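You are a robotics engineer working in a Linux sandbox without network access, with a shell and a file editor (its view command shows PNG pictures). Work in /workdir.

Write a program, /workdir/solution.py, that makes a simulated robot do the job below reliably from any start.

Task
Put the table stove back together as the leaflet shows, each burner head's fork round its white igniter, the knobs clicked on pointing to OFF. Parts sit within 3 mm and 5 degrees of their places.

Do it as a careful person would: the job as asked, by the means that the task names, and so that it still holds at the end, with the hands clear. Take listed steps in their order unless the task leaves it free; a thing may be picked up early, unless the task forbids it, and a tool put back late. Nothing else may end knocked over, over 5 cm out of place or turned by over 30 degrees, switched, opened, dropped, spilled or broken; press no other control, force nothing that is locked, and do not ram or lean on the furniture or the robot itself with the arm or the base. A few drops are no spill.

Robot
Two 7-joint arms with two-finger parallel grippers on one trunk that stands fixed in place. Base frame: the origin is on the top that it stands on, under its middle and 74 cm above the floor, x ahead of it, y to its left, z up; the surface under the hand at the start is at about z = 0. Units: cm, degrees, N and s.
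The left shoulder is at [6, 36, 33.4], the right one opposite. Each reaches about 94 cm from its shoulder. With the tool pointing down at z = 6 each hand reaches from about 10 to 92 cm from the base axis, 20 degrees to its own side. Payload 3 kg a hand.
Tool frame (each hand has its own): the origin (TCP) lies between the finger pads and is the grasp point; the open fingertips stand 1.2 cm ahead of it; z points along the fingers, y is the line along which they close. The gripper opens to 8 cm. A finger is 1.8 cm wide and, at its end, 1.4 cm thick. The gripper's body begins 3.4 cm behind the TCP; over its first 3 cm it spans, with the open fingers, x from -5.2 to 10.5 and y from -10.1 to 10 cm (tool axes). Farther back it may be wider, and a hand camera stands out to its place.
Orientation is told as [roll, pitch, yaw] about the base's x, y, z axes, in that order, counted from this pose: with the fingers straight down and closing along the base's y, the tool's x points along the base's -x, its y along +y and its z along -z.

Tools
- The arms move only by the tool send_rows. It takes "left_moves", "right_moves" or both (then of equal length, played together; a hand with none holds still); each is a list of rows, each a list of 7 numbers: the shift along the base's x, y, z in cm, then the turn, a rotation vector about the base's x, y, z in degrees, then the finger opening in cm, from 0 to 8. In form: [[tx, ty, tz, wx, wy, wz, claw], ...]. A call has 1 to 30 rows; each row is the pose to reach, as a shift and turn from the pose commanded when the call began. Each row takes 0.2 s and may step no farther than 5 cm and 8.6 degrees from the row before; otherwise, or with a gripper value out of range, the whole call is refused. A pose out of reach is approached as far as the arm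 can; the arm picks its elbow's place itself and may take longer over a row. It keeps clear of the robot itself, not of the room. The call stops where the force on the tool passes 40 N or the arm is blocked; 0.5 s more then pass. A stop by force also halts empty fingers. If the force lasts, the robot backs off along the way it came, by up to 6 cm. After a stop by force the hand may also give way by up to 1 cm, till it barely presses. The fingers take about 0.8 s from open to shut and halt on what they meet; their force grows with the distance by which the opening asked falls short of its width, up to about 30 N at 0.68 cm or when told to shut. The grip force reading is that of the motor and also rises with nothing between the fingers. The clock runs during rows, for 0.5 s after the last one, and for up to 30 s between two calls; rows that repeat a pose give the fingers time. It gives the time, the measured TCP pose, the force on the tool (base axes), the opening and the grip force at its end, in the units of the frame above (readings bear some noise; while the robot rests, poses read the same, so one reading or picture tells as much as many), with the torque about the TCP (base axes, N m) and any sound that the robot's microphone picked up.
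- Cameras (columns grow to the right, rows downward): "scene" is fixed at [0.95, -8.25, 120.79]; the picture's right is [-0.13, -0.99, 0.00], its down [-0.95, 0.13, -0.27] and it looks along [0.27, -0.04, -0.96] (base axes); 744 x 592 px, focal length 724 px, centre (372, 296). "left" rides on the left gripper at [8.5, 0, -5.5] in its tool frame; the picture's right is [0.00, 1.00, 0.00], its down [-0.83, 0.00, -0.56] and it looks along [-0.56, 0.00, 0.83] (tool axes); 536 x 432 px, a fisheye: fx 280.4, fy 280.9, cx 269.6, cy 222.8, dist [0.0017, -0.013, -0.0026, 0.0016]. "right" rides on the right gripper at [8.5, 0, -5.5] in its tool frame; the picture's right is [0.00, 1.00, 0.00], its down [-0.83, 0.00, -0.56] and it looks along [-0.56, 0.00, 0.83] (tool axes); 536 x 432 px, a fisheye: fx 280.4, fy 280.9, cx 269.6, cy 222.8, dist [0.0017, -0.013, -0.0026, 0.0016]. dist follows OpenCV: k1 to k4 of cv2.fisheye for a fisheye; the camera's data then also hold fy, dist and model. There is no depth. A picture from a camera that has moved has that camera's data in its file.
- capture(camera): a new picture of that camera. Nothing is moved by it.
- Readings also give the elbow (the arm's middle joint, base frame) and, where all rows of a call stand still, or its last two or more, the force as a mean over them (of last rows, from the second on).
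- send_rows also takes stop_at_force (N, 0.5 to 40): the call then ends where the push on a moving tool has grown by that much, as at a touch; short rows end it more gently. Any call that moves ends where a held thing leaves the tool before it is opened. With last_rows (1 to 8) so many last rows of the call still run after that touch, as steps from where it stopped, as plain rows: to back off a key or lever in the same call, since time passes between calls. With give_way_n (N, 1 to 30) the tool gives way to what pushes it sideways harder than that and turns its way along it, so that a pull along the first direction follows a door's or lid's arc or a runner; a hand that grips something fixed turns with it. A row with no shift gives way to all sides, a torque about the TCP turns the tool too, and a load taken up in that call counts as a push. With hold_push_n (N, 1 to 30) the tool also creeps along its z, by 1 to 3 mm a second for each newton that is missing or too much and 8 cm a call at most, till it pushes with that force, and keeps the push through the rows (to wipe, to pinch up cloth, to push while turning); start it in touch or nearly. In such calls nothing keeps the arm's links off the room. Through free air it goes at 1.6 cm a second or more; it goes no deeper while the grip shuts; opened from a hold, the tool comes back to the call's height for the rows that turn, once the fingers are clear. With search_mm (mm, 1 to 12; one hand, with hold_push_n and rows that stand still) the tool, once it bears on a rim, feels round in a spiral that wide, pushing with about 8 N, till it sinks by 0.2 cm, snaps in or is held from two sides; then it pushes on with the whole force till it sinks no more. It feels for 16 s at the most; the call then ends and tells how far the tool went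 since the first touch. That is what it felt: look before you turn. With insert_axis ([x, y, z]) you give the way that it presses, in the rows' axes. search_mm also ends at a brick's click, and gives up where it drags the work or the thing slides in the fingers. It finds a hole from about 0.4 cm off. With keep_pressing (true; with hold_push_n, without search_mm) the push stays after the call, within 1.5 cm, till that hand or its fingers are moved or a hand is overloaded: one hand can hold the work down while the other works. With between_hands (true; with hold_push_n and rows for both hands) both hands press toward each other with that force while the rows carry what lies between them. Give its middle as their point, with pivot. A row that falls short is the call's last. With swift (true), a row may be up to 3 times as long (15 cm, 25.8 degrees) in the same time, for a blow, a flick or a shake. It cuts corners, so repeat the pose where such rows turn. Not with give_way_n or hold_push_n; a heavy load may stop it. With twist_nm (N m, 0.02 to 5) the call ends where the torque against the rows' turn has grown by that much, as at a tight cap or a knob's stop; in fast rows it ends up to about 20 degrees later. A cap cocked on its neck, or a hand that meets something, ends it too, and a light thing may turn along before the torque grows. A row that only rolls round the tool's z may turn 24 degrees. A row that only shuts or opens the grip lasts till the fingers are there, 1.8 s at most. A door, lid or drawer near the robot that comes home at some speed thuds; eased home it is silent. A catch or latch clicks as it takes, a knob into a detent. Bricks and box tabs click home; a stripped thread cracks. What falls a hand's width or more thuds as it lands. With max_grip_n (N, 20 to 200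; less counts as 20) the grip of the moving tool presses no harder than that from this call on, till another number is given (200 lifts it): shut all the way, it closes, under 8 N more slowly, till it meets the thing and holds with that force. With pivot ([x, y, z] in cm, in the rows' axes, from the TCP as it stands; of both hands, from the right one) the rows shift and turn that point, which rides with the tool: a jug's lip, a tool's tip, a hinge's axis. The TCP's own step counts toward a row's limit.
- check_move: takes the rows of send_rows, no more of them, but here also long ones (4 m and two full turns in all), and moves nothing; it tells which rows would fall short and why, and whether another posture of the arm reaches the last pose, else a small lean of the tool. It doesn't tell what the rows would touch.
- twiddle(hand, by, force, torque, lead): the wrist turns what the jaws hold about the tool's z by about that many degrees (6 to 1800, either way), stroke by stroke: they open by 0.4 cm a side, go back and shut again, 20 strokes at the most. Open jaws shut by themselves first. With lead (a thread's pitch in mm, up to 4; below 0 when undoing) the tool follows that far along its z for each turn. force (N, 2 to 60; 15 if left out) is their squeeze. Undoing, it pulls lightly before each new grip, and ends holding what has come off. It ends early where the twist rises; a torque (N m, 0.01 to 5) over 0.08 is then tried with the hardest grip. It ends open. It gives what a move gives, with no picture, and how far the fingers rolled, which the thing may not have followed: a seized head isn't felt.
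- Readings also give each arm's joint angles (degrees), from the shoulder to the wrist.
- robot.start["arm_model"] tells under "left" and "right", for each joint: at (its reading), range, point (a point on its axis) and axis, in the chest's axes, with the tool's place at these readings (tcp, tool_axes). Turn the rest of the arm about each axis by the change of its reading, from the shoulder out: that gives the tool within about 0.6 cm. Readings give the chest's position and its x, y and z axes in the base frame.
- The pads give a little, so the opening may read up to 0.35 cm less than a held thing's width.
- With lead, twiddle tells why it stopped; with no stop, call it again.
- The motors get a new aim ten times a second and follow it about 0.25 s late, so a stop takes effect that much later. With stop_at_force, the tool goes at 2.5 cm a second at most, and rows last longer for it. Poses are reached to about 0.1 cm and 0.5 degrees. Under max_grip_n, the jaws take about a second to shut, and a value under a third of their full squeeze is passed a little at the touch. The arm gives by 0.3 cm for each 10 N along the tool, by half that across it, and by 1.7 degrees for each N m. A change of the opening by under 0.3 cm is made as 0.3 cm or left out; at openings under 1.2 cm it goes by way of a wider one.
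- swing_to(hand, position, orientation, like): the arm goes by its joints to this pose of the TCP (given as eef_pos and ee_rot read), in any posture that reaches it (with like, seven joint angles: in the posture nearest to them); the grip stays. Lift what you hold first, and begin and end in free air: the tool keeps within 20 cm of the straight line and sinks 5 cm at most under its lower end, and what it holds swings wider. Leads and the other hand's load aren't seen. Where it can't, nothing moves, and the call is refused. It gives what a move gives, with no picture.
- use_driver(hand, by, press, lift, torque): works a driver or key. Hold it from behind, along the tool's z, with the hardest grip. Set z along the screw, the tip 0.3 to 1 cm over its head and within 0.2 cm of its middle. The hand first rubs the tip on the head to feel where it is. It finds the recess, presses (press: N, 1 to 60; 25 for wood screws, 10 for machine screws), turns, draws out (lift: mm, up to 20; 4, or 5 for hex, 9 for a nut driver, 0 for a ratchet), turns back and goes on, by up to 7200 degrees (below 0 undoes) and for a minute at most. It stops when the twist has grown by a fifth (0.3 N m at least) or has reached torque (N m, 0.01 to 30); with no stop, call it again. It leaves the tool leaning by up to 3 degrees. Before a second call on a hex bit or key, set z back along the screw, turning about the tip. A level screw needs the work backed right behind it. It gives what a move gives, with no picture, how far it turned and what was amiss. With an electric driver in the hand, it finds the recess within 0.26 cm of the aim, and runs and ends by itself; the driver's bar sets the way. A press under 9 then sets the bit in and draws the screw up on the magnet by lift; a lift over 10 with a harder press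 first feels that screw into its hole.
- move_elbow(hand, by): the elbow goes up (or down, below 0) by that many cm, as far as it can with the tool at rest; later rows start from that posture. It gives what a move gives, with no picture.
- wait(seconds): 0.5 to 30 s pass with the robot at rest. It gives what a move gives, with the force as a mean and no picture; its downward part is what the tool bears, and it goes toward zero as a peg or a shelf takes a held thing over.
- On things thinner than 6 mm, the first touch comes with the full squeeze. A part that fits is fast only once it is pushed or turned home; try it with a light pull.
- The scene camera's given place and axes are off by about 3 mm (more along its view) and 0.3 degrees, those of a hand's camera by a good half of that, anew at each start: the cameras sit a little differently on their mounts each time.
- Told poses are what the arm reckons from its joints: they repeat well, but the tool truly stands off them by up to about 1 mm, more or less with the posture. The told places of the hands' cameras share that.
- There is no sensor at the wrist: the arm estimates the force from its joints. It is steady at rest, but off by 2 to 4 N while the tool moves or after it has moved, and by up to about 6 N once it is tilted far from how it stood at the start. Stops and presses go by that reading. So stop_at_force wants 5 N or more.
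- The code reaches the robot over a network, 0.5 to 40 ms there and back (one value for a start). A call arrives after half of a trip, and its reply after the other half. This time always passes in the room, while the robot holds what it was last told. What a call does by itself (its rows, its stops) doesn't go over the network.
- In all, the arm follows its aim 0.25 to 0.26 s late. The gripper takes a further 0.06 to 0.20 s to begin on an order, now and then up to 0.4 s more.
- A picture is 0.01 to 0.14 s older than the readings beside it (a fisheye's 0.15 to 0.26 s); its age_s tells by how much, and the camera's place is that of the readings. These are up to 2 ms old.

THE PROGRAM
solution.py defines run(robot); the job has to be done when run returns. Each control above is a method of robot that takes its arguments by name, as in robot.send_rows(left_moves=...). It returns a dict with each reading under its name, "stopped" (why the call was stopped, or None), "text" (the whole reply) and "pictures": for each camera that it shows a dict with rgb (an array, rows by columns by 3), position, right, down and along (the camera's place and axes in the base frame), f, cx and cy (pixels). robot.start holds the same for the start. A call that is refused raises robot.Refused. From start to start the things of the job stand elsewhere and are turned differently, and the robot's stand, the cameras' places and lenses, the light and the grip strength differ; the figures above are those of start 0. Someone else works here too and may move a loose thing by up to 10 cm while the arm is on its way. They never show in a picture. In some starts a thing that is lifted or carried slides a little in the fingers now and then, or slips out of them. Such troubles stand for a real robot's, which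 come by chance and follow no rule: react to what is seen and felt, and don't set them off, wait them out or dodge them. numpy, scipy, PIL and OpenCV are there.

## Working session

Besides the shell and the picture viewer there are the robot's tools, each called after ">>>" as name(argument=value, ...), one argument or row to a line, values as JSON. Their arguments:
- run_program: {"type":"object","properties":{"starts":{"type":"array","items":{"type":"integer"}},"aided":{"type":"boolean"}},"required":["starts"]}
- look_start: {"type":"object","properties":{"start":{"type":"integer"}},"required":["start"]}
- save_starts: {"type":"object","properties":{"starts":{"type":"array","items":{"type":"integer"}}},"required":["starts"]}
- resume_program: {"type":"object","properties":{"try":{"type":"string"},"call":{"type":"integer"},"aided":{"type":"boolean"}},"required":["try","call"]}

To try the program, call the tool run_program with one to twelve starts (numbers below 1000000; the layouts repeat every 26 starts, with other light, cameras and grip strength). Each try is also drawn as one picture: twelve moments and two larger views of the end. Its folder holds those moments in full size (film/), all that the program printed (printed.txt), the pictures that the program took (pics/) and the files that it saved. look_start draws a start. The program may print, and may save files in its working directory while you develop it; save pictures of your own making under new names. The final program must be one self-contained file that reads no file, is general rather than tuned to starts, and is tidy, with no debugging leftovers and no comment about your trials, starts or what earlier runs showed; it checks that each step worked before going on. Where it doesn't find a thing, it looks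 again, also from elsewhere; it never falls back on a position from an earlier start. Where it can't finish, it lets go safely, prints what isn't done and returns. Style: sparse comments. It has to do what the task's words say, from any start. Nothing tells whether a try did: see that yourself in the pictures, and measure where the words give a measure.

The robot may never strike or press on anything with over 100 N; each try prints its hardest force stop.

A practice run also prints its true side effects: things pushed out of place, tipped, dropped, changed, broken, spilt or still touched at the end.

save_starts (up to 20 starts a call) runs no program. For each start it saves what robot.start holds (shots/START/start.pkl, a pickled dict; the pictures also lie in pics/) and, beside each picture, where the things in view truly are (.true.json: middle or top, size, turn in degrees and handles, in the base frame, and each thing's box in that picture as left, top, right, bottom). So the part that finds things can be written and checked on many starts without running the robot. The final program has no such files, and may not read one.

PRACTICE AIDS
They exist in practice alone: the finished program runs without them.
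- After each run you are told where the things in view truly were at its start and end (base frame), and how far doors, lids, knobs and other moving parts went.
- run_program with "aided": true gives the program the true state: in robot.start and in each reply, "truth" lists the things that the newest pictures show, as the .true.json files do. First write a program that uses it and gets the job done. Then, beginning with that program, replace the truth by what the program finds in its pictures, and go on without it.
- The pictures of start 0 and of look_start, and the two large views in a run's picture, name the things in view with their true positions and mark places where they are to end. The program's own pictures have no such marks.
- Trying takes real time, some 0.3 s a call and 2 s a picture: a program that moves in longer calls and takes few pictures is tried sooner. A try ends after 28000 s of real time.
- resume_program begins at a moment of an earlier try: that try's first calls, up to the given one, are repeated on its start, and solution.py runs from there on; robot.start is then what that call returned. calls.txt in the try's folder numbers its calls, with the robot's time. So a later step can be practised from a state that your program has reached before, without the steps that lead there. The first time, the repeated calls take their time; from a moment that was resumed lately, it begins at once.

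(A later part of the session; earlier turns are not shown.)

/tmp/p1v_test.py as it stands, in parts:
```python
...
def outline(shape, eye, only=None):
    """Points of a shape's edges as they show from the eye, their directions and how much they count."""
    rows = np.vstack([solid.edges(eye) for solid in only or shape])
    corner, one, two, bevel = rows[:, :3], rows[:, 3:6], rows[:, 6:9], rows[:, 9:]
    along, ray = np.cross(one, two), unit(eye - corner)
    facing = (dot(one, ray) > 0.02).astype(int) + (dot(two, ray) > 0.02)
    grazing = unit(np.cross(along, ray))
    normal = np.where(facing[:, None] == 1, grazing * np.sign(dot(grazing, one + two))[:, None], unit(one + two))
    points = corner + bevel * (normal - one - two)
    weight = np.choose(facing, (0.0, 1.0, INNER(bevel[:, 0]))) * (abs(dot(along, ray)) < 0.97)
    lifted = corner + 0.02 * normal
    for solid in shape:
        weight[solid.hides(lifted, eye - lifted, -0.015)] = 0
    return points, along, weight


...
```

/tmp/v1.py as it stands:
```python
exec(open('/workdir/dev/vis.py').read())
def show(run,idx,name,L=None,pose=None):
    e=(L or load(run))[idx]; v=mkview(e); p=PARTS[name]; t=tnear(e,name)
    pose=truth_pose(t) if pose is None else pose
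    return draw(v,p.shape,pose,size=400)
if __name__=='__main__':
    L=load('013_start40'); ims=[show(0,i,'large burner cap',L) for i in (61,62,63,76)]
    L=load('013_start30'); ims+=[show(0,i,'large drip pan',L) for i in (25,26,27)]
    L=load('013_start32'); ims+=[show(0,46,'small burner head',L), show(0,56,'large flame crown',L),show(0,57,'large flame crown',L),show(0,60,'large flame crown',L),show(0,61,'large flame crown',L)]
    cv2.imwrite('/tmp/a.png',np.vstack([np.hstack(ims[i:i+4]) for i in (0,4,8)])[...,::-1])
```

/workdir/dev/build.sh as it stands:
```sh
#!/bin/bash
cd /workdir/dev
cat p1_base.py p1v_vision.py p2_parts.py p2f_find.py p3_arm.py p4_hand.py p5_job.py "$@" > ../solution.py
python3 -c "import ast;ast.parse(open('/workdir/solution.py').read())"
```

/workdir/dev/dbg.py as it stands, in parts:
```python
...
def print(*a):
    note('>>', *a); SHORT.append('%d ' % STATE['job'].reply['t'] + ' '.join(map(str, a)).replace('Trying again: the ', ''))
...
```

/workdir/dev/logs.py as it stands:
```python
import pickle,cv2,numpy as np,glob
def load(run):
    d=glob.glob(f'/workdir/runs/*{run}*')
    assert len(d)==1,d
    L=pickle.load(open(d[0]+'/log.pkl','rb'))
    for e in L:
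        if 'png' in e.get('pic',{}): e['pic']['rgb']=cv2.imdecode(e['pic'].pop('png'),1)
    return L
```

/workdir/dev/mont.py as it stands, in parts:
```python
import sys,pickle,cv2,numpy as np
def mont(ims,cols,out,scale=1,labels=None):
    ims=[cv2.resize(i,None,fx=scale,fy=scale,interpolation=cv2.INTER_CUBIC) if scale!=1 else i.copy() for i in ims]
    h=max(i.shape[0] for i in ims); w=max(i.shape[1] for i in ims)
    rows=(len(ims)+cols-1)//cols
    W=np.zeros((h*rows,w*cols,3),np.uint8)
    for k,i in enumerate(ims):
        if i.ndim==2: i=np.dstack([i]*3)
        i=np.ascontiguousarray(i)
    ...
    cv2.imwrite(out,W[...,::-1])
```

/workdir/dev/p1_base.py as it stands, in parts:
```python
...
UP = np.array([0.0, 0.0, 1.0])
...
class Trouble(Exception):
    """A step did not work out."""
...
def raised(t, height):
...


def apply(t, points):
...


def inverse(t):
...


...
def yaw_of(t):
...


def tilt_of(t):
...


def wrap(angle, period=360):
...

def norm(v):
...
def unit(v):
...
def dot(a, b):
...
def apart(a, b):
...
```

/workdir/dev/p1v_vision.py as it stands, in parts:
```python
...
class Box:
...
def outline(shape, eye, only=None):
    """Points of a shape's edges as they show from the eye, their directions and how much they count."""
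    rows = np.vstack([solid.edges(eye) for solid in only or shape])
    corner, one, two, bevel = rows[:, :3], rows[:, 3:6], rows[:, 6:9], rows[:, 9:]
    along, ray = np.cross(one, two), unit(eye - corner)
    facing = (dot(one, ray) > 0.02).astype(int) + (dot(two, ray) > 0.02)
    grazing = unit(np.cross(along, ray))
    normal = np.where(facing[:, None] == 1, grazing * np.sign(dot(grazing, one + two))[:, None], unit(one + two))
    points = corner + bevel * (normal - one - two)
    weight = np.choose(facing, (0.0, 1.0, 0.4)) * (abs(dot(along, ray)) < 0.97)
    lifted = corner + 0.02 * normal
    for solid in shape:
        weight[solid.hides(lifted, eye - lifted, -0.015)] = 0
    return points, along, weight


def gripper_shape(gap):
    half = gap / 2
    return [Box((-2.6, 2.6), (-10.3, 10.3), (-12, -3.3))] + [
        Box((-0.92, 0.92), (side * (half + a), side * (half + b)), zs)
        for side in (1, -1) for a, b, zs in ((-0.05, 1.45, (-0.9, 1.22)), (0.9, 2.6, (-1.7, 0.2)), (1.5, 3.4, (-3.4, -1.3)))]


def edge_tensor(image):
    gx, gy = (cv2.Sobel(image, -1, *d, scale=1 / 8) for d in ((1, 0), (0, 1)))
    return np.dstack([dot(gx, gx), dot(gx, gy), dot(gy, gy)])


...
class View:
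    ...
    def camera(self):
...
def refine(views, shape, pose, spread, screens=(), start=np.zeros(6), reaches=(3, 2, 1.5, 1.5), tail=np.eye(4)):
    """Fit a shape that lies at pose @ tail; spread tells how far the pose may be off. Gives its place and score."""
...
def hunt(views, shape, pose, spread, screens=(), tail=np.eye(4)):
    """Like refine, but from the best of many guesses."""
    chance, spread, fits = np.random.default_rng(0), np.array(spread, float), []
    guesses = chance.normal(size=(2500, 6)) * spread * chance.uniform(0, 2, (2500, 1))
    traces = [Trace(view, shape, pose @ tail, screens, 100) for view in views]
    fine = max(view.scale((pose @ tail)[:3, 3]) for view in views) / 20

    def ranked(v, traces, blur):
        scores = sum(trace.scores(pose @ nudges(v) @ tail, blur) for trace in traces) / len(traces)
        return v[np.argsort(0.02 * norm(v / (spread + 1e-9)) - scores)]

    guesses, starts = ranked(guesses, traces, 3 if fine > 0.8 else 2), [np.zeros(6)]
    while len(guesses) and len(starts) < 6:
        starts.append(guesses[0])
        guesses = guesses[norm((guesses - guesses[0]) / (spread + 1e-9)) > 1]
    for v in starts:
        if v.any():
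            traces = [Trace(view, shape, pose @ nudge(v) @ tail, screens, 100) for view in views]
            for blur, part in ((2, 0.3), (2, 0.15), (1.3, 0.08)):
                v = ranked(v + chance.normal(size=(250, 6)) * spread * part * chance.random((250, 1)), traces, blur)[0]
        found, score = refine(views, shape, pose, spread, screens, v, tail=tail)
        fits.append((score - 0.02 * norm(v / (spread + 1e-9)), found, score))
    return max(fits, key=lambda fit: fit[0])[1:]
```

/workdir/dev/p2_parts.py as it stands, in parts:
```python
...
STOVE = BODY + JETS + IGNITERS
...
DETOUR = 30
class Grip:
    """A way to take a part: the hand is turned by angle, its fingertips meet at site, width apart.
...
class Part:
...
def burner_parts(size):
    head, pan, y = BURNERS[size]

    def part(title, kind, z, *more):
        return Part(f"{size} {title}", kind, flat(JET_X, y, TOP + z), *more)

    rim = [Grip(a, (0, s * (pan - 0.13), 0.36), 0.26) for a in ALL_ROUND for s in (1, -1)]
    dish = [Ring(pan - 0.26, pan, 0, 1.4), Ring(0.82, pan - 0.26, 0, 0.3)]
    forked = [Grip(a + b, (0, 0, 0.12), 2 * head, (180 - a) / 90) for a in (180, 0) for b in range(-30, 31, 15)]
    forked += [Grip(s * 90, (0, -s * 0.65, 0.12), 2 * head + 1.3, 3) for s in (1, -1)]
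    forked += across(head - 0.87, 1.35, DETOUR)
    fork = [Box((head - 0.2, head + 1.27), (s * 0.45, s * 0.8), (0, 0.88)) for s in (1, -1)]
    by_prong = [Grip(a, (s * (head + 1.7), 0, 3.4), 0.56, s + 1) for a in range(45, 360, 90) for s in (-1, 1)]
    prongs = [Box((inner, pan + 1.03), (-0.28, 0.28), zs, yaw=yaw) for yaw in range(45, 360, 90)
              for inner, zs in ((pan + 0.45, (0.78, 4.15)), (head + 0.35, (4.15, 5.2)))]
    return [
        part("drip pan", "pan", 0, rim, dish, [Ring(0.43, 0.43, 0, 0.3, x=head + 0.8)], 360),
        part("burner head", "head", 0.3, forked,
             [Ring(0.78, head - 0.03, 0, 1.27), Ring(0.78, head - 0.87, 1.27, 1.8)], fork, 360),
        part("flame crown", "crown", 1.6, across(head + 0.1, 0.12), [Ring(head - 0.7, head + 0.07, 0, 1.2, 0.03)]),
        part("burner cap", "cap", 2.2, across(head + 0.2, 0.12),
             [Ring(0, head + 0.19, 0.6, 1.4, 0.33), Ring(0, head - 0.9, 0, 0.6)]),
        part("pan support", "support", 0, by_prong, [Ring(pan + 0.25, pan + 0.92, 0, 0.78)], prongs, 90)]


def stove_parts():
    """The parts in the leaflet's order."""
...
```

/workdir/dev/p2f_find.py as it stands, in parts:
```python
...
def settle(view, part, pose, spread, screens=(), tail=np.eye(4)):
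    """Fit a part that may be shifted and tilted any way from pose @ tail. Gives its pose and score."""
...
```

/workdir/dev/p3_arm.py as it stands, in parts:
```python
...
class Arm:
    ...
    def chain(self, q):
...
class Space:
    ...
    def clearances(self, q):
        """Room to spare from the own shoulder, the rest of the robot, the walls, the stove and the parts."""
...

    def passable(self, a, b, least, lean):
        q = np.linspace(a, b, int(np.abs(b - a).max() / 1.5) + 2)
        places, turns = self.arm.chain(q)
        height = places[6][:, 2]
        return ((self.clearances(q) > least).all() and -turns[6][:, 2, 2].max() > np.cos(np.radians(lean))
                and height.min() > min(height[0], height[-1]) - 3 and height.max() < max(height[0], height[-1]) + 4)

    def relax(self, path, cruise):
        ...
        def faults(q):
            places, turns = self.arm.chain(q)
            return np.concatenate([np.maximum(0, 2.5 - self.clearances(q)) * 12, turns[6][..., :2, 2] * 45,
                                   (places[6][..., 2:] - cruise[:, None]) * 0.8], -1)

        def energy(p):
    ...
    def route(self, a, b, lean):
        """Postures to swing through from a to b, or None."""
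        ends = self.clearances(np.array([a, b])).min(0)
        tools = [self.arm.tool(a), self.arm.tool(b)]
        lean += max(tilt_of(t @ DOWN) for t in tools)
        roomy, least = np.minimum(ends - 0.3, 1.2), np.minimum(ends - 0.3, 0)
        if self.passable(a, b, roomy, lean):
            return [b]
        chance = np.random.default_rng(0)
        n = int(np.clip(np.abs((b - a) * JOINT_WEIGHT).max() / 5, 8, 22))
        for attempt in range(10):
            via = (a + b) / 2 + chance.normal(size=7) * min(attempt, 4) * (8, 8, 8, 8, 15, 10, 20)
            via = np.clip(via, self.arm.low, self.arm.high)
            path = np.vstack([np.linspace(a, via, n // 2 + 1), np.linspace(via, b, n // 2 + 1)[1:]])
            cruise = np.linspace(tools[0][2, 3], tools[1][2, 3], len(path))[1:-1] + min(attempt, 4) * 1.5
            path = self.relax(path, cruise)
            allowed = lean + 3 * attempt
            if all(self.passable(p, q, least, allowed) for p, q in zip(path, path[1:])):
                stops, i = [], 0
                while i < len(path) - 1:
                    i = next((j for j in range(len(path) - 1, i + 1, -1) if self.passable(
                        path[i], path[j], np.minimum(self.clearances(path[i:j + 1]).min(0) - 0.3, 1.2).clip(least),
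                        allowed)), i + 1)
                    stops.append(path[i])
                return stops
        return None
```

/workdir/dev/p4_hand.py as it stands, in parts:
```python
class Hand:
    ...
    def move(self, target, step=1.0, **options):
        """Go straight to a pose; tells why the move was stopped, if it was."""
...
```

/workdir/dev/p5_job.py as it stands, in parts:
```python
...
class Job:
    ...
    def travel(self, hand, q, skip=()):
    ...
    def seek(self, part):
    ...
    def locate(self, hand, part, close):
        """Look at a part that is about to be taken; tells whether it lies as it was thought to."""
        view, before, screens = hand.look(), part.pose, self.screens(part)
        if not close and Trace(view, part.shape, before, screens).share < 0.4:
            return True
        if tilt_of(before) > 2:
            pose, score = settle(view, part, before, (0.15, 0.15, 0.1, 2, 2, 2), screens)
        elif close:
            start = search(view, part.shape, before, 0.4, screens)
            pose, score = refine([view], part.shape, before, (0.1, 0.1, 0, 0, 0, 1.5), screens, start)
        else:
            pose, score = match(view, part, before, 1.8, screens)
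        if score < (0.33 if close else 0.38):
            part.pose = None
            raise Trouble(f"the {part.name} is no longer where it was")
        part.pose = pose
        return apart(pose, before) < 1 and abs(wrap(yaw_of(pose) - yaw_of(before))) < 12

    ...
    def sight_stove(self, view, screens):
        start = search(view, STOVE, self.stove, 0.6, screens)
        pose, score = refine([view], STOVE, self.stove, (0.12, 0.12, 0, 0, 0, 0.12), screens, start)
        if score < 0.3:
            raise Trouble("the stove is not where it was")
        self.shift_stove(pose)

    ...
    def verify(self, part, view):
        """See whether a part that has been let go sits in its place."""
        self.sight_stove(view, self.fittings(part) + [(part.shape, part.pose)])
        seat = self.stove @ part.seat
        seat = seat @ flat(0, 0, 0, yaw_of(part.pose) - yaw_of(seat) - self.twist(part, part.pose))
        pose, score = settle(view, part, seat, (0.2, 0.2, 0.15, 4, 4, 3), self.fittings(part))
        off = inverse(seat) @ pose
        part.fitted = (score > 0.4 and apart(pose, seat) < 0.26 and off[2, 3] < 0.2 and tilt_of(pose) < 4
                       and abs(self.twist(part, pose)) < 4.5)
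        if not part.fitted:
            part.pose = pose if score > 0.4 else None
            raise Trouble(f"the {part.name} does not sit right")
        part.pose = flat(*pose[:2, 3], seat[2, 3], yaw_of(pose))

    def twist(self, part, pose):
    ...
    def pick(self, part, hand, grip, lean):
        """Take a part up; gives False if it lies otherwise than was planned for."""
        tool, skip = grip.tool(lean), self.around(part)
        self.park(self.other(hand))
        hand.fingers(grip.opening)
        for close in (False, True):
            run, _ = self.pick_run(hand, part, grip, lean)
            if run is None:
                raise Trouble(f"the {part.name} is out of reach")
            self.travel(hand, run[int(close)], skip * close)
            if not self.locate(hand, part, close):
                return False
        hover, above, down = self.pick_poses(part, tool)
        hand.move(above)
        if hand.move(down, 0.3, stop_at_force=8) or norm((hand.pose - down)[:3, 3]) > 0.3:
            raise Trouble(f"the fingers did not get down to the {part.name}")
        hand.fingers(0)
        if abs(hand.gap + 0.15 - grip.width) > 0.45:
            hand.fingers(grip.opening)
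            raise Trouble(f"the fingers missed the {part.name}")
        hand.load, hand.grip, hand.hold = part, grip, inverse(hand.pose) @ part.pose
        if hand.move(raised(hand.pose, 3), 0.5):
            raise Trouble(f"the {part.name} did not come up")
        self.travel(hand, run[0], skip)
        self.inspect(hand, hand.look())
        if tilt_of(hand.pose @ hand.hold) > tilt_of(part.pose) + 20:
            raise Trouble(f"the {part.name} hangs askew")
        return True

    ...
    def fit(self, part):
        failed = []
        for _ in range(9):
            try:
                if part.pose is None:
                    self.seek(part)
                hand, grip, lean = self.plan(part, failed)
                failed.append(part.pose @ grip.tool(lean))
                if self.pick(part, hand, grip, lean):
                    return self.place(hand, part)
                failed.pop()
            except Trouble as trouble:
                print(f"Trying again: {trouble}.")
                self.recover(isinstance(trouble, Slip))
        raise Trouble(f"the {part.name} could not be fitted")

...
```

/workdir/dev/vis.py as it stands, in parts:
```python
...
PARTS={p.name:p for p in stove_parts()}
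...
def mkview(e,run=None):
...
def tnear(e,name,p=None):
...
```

```bash
cd /workdir/dev && python3 - <<'E'
s=open('/tmp/p1v_test.py').read()
s=s.replace("unit(one + two))\n","unit(one + two + KUP * UP * (bevel > 0.2)))\n")
open('/tmp/p1v_test.py','w').write(s)
E
cat > /tmp/v3.py <<'E'
exec(open('/workdir/dev/vis.py').read())
exec(open('/tmp/p1v_test.py').read()); KUP=0; exec(open('/workdir/dev/p2_parts.py').read()); PARTS={p.name:p for p in stove_parts()}
import glob,collections
kinds=sys.argv[1].split(','); R=collections.defaultdict(list)
for run in sorted(glob.glob('/workdir/runs/013_*')):
    L=load(run.split('/')[-1])
    for i,e in enumerate(L):
        if e['hold'] is None or not any(k in e['part'] for k in kinds): continue
        p=PARTS[e['part']]; t=tnear(e,e['part']); v=mkview(e)
        if not t: continue
        for KUP in eval(sys.argv[2]):
            INNER=lambda b:np.where(b>0.2,0.4,0.4)
            pose,sc=settle(v,p,v.tool,(0.35, 0.08, 0.3, 4, 12, 4),tail=e['hold'])
            c=apply(pose,(0.65*(p.kind=='head'),0,p.height/2))-t['centre']
            R[p.kind,KUP].append((sc,norm(c[:2]),abs(c[2]),abs(tilt_of(pose)-t['tilt']),abs(wrap(yaw_of(pose)-t['yaw']-90,p.period)) if p.period else 0))
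for k,a in R.items():
    a=np.array(a); print(k,len(a),'min %.2f'%a[:,0].min(),'med',np.median(a,0),'p90',np.percentile(a,90,axis=0),'max',a.max(0))
E
python3 /tmp/v3.py cap 1,2.5 & python3 /tmp/v3.py cap 8,-0.6; wait
```

```text
('cap', 8) 46 min 0.52 med [0.7  0.09 0.03 0.29 0.  ] p90 [0.8  0.23 0.15 4.79 0.  ] max [0.84 0.99 0.27 6.06 0.  ]
('cap', -0.6) 46 min 0.53 med [0.75 0.09 0.03 0.34 0.  ] p90 [0.83 0.26 0.1  3.21 0.  ] max [0.88 0.39 0.21 5.59 0.  ]
('cap', 1) 46 min 0.59 med [0.76 0.06 0.03 0.32 0.  ] p90 [0.86 0.17 0.07 0.72 0.  ] max [0.9  0.27 0.15 4.73 0.  ]
('cap', 2.5) 46 min 0.57 med [0.74 0.09 0.03 0.39 0.  ] p90 [0.84 0.21 0.08 1.32 0.  ] max [0.9  0.29 0.21 5.44 0.  ]
```

```bash
cd /workdir/dev && python3 - <<'E'
s=open('p1v_vision.py').read()
old=s[s.index("        Box((-0.92, 0.92)"):s.index("def edge_tensor")]
new='''        Box((-x, x), (side * (half + a), side * (half + b)), zs) for side in (1, -1)
        for x, a, b, zs in ((0.88, -0.05, 1.4, (-0.8, 1.2)), (0.75, 0.8, 2, (-1.7, -0.3)), (0.9, 1.3, 2.8, (-3.4, -1.4)))]


'''
s=s.replace(old,new)
s=s.replace("    normal = np.where(facing[:, None] == 1, grazing * np.sign(dot(grazing, one + two))[:, None], unit(one + two))\n",
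"    grazing *= np.sign(dot(grazing, one + two))[:, None]\n    normal = np.where(facing[:, None] == 1, grazing, unit((one + two) * (1, 1, 2)))\n")
s=s.replace("fits.append((score - 0.02 * norm(v / (spread + 1e-9)), found, score))","fits.append((score - 0.02 * norm(v / (spread + 1e-9)) - 0.04 * v.any(), found, score))")
open('p1v_vision.py','w').write(s)
E
cat > /tmp/v3.py <<'E'
exec(open('/workdir/dev/vis.py').read())
import glob,collections
kinds=sys.argv[1].split(','); R=collections.defaultdict(list)
for run in sorted(glob.glob('/workdir/runs/013_*')):
    L=load(run.split('/')[-1]); last=None
    for i,e in enumerate(L):
        if e['hold'] is None: last=None
        if e['hold'] is None or not any(k in e['part'] for k in kinds): continue
        p=PARTS[e['part']]; t=tnear(e,e['part']); v=mkview(e)
        if not t: continue
        pose,sc=settle(v,p,v.tool,(0.35, 0.08, 0.3, 4, 12, 4),tail=e['hold'] if last is None else last); last=inverse(v.tool)@pose
        c=apply(pose,(0.65*(p.kind=='head'),0,p.height/2))-t['centre']
        R[p.kind].append((sc,norm(c[:2]),abs(c[2]),abs(tilt_of(pose)-t['tilt']),abs(wrap(yaw_of(pose)-t['yaw']-90,p.period)) if p.period else 0))
        if R[p.kind][-1][3]>3 or R[p.kind][-1][4]>3: print(run[-7:],i,p.name,np.array(R[p.kind][-1]))
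for k,a in R.items():
    a=np.array(a); print(k,len(a),'min %.2f'%a[:,0].min(),'med',np.median(a,0),'p90',np.percentile(a,90,axis=0),'max',a.max(0))
E
python3 /tmp/v3.py cap,head,crown & python3 /tmp/v3.py 'drip,knob'; wait
```

```text
start28 14 large drip pan [0.83 0.03 0.01 0.17 3.67]
start30 31 large drip pan [0.74 0.06 0.02 0.42 3.23]
start32 111 gas knob [0.71 0.08 0.06 3.13 0.7 ]
start32 113 gas knob [0.8  0.15 0.01 3.07 0.49]
start36 20 small drip pan [0.75 0.18 0.05 0.38 5.88]
start36 21 small drip pan [0.76 0.03 0.01 0.6  6.05]
start36 22 small drip pan [0.78 0.13 0.05 0.51 4.79]
start40 118 gas knob [0.78 0.04 0.05 3.2  1.05]
pan 59 min 0.68 med [0.77 0.07 0.03 0.3  0.62] p90 [0.83 0.14 0.08 0.66 1.98] max [0.88 0.24 0.15 1.07 6.05]
knob 36 min 0.62 med [0.8  0.06 0.06 1.05 1.02] p90 [0.87 0.15 0.14 2.7  1.83] max [0.9  0.2  0.23 3.2  2.05]
head 60 min 0.53 med [0.63 0.07 0.04 0.46 0.29] p90 [0.72 0.17 0.1  0.93 0.76] max [0.77 0.23 0.2  1.64 1.28]
crown 45 min 0.59 med [0.71 0.06 0.04 0.63 0.  ] p90 [0.74 0.12 0.09 1.08 0.  ] max [0.8  0.16 0.14 1.51 0.  ]
cap 46 min 0.58 med [0.73 0.05 0.03 0.31 0.  ] p90 [0.86 0.12 0.06 0.66 0.  ] max [0.9  0.22 0.1  1.45 0.  ]
```

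```bash
cd /workdir/dev && cat > /tmp/v4.py <<'E'
exec(open('/tmp/v1.py').read().split("if __name__")[0])
L=load('013_start36'); ims=[show(0,i,'small drip pan',L) for i in (20,21,22)]
L=load('013_start32'); ims+=[show(0,i,'gas knob',L) for i in (111,)]
cv2.imwrite('/tmp/a.png',np.hstack(ims)[...,::-1])
E
python3 /tmp/v4.py; sed -i 's/unit((one + two) \* (1, 1, 2))/unit((one + two) * (1, 1, 1))/' p1v_vision.py; python3 /tmp/v3.py knob;  sed -i 's/unit((one + two) \* (1, 1, 1))/unit((one + two) * (1, 1, 2))/' p1v_vision.py; grep "PLAN small drip" /workdir/runs/013_start36/trace.txt
```

```text
knob 36 min 0.62 med [0.79 0.07 0.06 0.67 0.99] p90 [0.86 0.14 0.14 1.81 1.49] max [0.91 0.17 0.21 2.71 2.  ]
 125.0 PLAN small drip pan [ 18.25 -57.51   0.  ] right 315 [0.   5.12 0.36] 0 cpu 3.7
```

View /tmp/a.png

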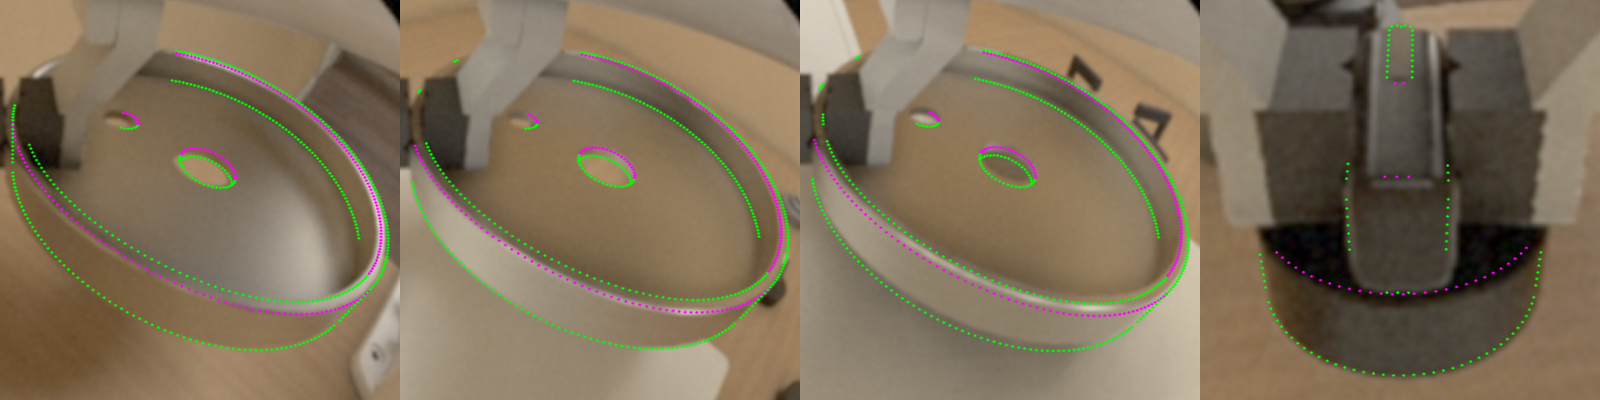

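```bash
cd /workdir/dev && sed -i 's/unit((one + two) \* (1, 1, 2))/unit((one + two) * (1 + UP * (bevel > KB)))/' p1v_vision.py && cat > /tmp/v5.py <<'E'
KB=0.3
exec(open('/workdir/dev/vis.py').read())
import glob,collections
R=collections.defaultdict(list)
for run in sorted(glob.glob('/workdir/runs/013_*')):
    L=load(run.split('/')[-1])
    for i in range(6,12):
        e=L[i]; t=tnear(e,'table stove'); v=mkview(e); v.hand.mount=[x for x in L if x['cam']==e['cam']][-1]['mount']
        for KB in (0.3,1):
            pose,sc=refine([v],STOVE,L[-1]['stove'],(0.5,0.5,0.3,0.4,0.4,1))
            R[KB].append((sc,*abs(pose-L[-1]['stove'])[:3,3]))
for k,a in R.items(): print(k,np.mean(a,0).round(3).tolist())
E
python3 /tmp/v5.py
```

```text
0.3 [0.862, 0.074, 0.035, 0.017]
1 [0.864, 0.074, 0.035, 0.016]
```

```bash
cd /workdir/dev && sed -i 's/(bevel > KB)/(bevel > 0.3)/' p1v_vision.py && python3 - <<'E'
def sub(f,*pairs):
    s=open(f).read()
    for a,b in zip(pairs[::2],pairs[1::2]):
        assert s.count(a)==1,(f,a,s.count(a)); s=s.replace(a,b)
    open(f,'w').write(s)
open('ed.py','w').write('''def sub(f,*pairs):
    f='/workdir/dev/'+f; s=open(f).read()
    for a,b in zip(pairs[::2],pairs[1::2]):
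        assert s.count(a)==1,(f,a,s.count(a)); s=s.replace(a,b)
    open(f,'w').write(s)
def between(f,a,b,new):
    f='/workdir/dev/'+f; s=open(f).read(); i=s.index(a); j=s.index(b,i) if b else len(s)
    open(f,'w').write(s[:i]+new+s[j:])
''')
sub('p2_parts.py',
"    rim = [Grip(a, (0, s * (pan - 0.13), 0.36), 0.26) for a in ALL_ROUND for s in (1, -1)]\n",
"""    # A finger right beside the igniter hole would hide it from the camera.
    rim = [Grip(a, (0, s * (pan - 0.13), 0.36), 0.26, max(0, 3 - abs(wrap(a + 50 * s)) / 25))
           for a in ALL_ROUND for s in (1, -1)]
""",
"2 * head + 1.3, 3) for s in (1, -1)]","2 * head + 1.3, 3 if pan - head > 3.5 else DETOUR) for s in (1, -1)]")
sub('p3_arm.py',
"""    def passable(self, a, b, least, lean):
        q = np.linspace(a, b, int(np.abs(b - a).max() / 1.5) + 2)
        places, turns = self.arm.chain(q)
        height = places[6][:, 2]
        return ((self.clearances(q) > least).all() and -turns[6][:, 2, 2].max() > np.cos(np.radians(lean))
                and height.min() > min(height[0], height[-1]) - 3 and height.max() < max(height[0], height[-1]) + 4)
""",
"""    def passable(self, a, b, least, lean, floor):
        q = np.linspace(a, b, int(np.abs(b - a).max() / 1.5) + 2)
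        places, turns = self.arm.chain(q)
        height = places[6][:, 2]
        return ((self.clearances(q) > least).all() and -turns[6][:, 2, 2].max() > np.cos(np.radians(lean))
                and height.min() > max(floor, height[[0, -1]].min() - 3) and height.max() < height[[0, -1]].max() + 4)
""",
"""            return np.concatenate([np.maximum(0, 2.5 - self.clearances(q)) * 12, turns[6][..., :2, 2] * 45,
                                   (places[6][..., 2:] - cruise[:, None]) * 0.8], -1)
""",
"""            high = places[6][..., 2:] - cruise[:, None]
            return np.concatenate([np.maximum(0, 2.5 - self.clearances(q)) * 12, turns[6][..., :2, 2] * 45,
                                   np.minimum(0.8 * high, 4 * high)], -1)
""",
"        if self.passable(a, b, roomy, lean):\n",
"        floor = min(t[2, 3] for t in tools)\n        floor -= 3 if floor > 12 else 0.5\n        if self.passable(a, b, roomy, lean, floor):\n",
"self.passable(p, q, least, allowed) for","self.passable(p, q, least, allowed, floor) for",
"                        allowed)), i + 1)","                        allowed, floor)), i + 1)")
sub('p5_job.py',
"""            self.travel(hand, run[int(close)], skip * close)
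""",
"""            if not close or np.abs(run[0] - hand.q).max() > 8:
                self.travel(hand, run[0])
            if close:
                self.travel(hand, run[1], skip)
""",
"""        if hand.move(down, 0.3, stop_at_force=8) or norm((hand.pose - down)[:3, 3]) > 0.3:
            raise Trouble(f"the fingers did not get down to the {part.name}")
""",
"""        touched = hand.move(down, 0.3, stop_at_force=8)
        if norm((hand.pose - down)[:3, 3]) > 0.3:
            raise Trouble(f"the fingers did not get down to the {part.name}")
        if touched:
            hand.move(raised(hand.pose, 0.08))
""",
"score < (0.33 if close else 0.38)","score < 0.3",
"""        part.fitted = (score > 0.4 and apart(pose, seat) < 0.26 and off[2, 3] < 0.2 and tilt_of(pose) < 4
                       and abs(self.twist(part, pose)) < 4.5)
""",
"""        play = 10 if part.kind in ("pan", "head") else 4.5  # once they are down, the igniter holds these in line
        part.fitted = (score > 0.33 and apart(pose, seat) < 0.26 and off[2, 3] < 0.2 and tilt_of(pose) < 4
                       and abs(self.twist(part, pose)) < play)
""",
"part.pose = pose if score > 0.4 else None","part.pose = pose if score > 0.33 else None",
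"""            try:
                if part.pose is None:
                    self.seek(part)
""","""            if part.pose is None:
                self.seek(part)
            try:
""")
E
./build.sh dbg.py; python3 /tmp/tp.py 15 3 | cut -c1-300 & python3 /tmp/tp.py 21 18 | cut -c1-300; wait
```

```text
15 25s shead[ 21. -51.] r l22 d2 10/1; scrown[ 8. 21.] r l12 d0 5/0; lcap[34. 54.] l l0 d0 7/0; scap[ 46. -41.] r l-12 d0 2/0
3 23s shead[ 17. -44.] r l12 d2 10/1; scap[ 38. -58.] r l0 d0 7/0
21 25s span[ 38. -51.] r l0 d0 6/1; shead[ 46. -69.] r l12 d2 3/1; gknob[ 33. -40.] r l-6 d2 9/1; gknob[ 18. -41.] l l-24 d2 7/1
18 47s lhead[43. 49.] l l-12 d0 3/0; shead[ 41. -50.] r l-36 d30 4/0; lcap[19. 47.] l l12 d0 9/0; gknob[9. 1.] l l-36 d30 3/inf
```

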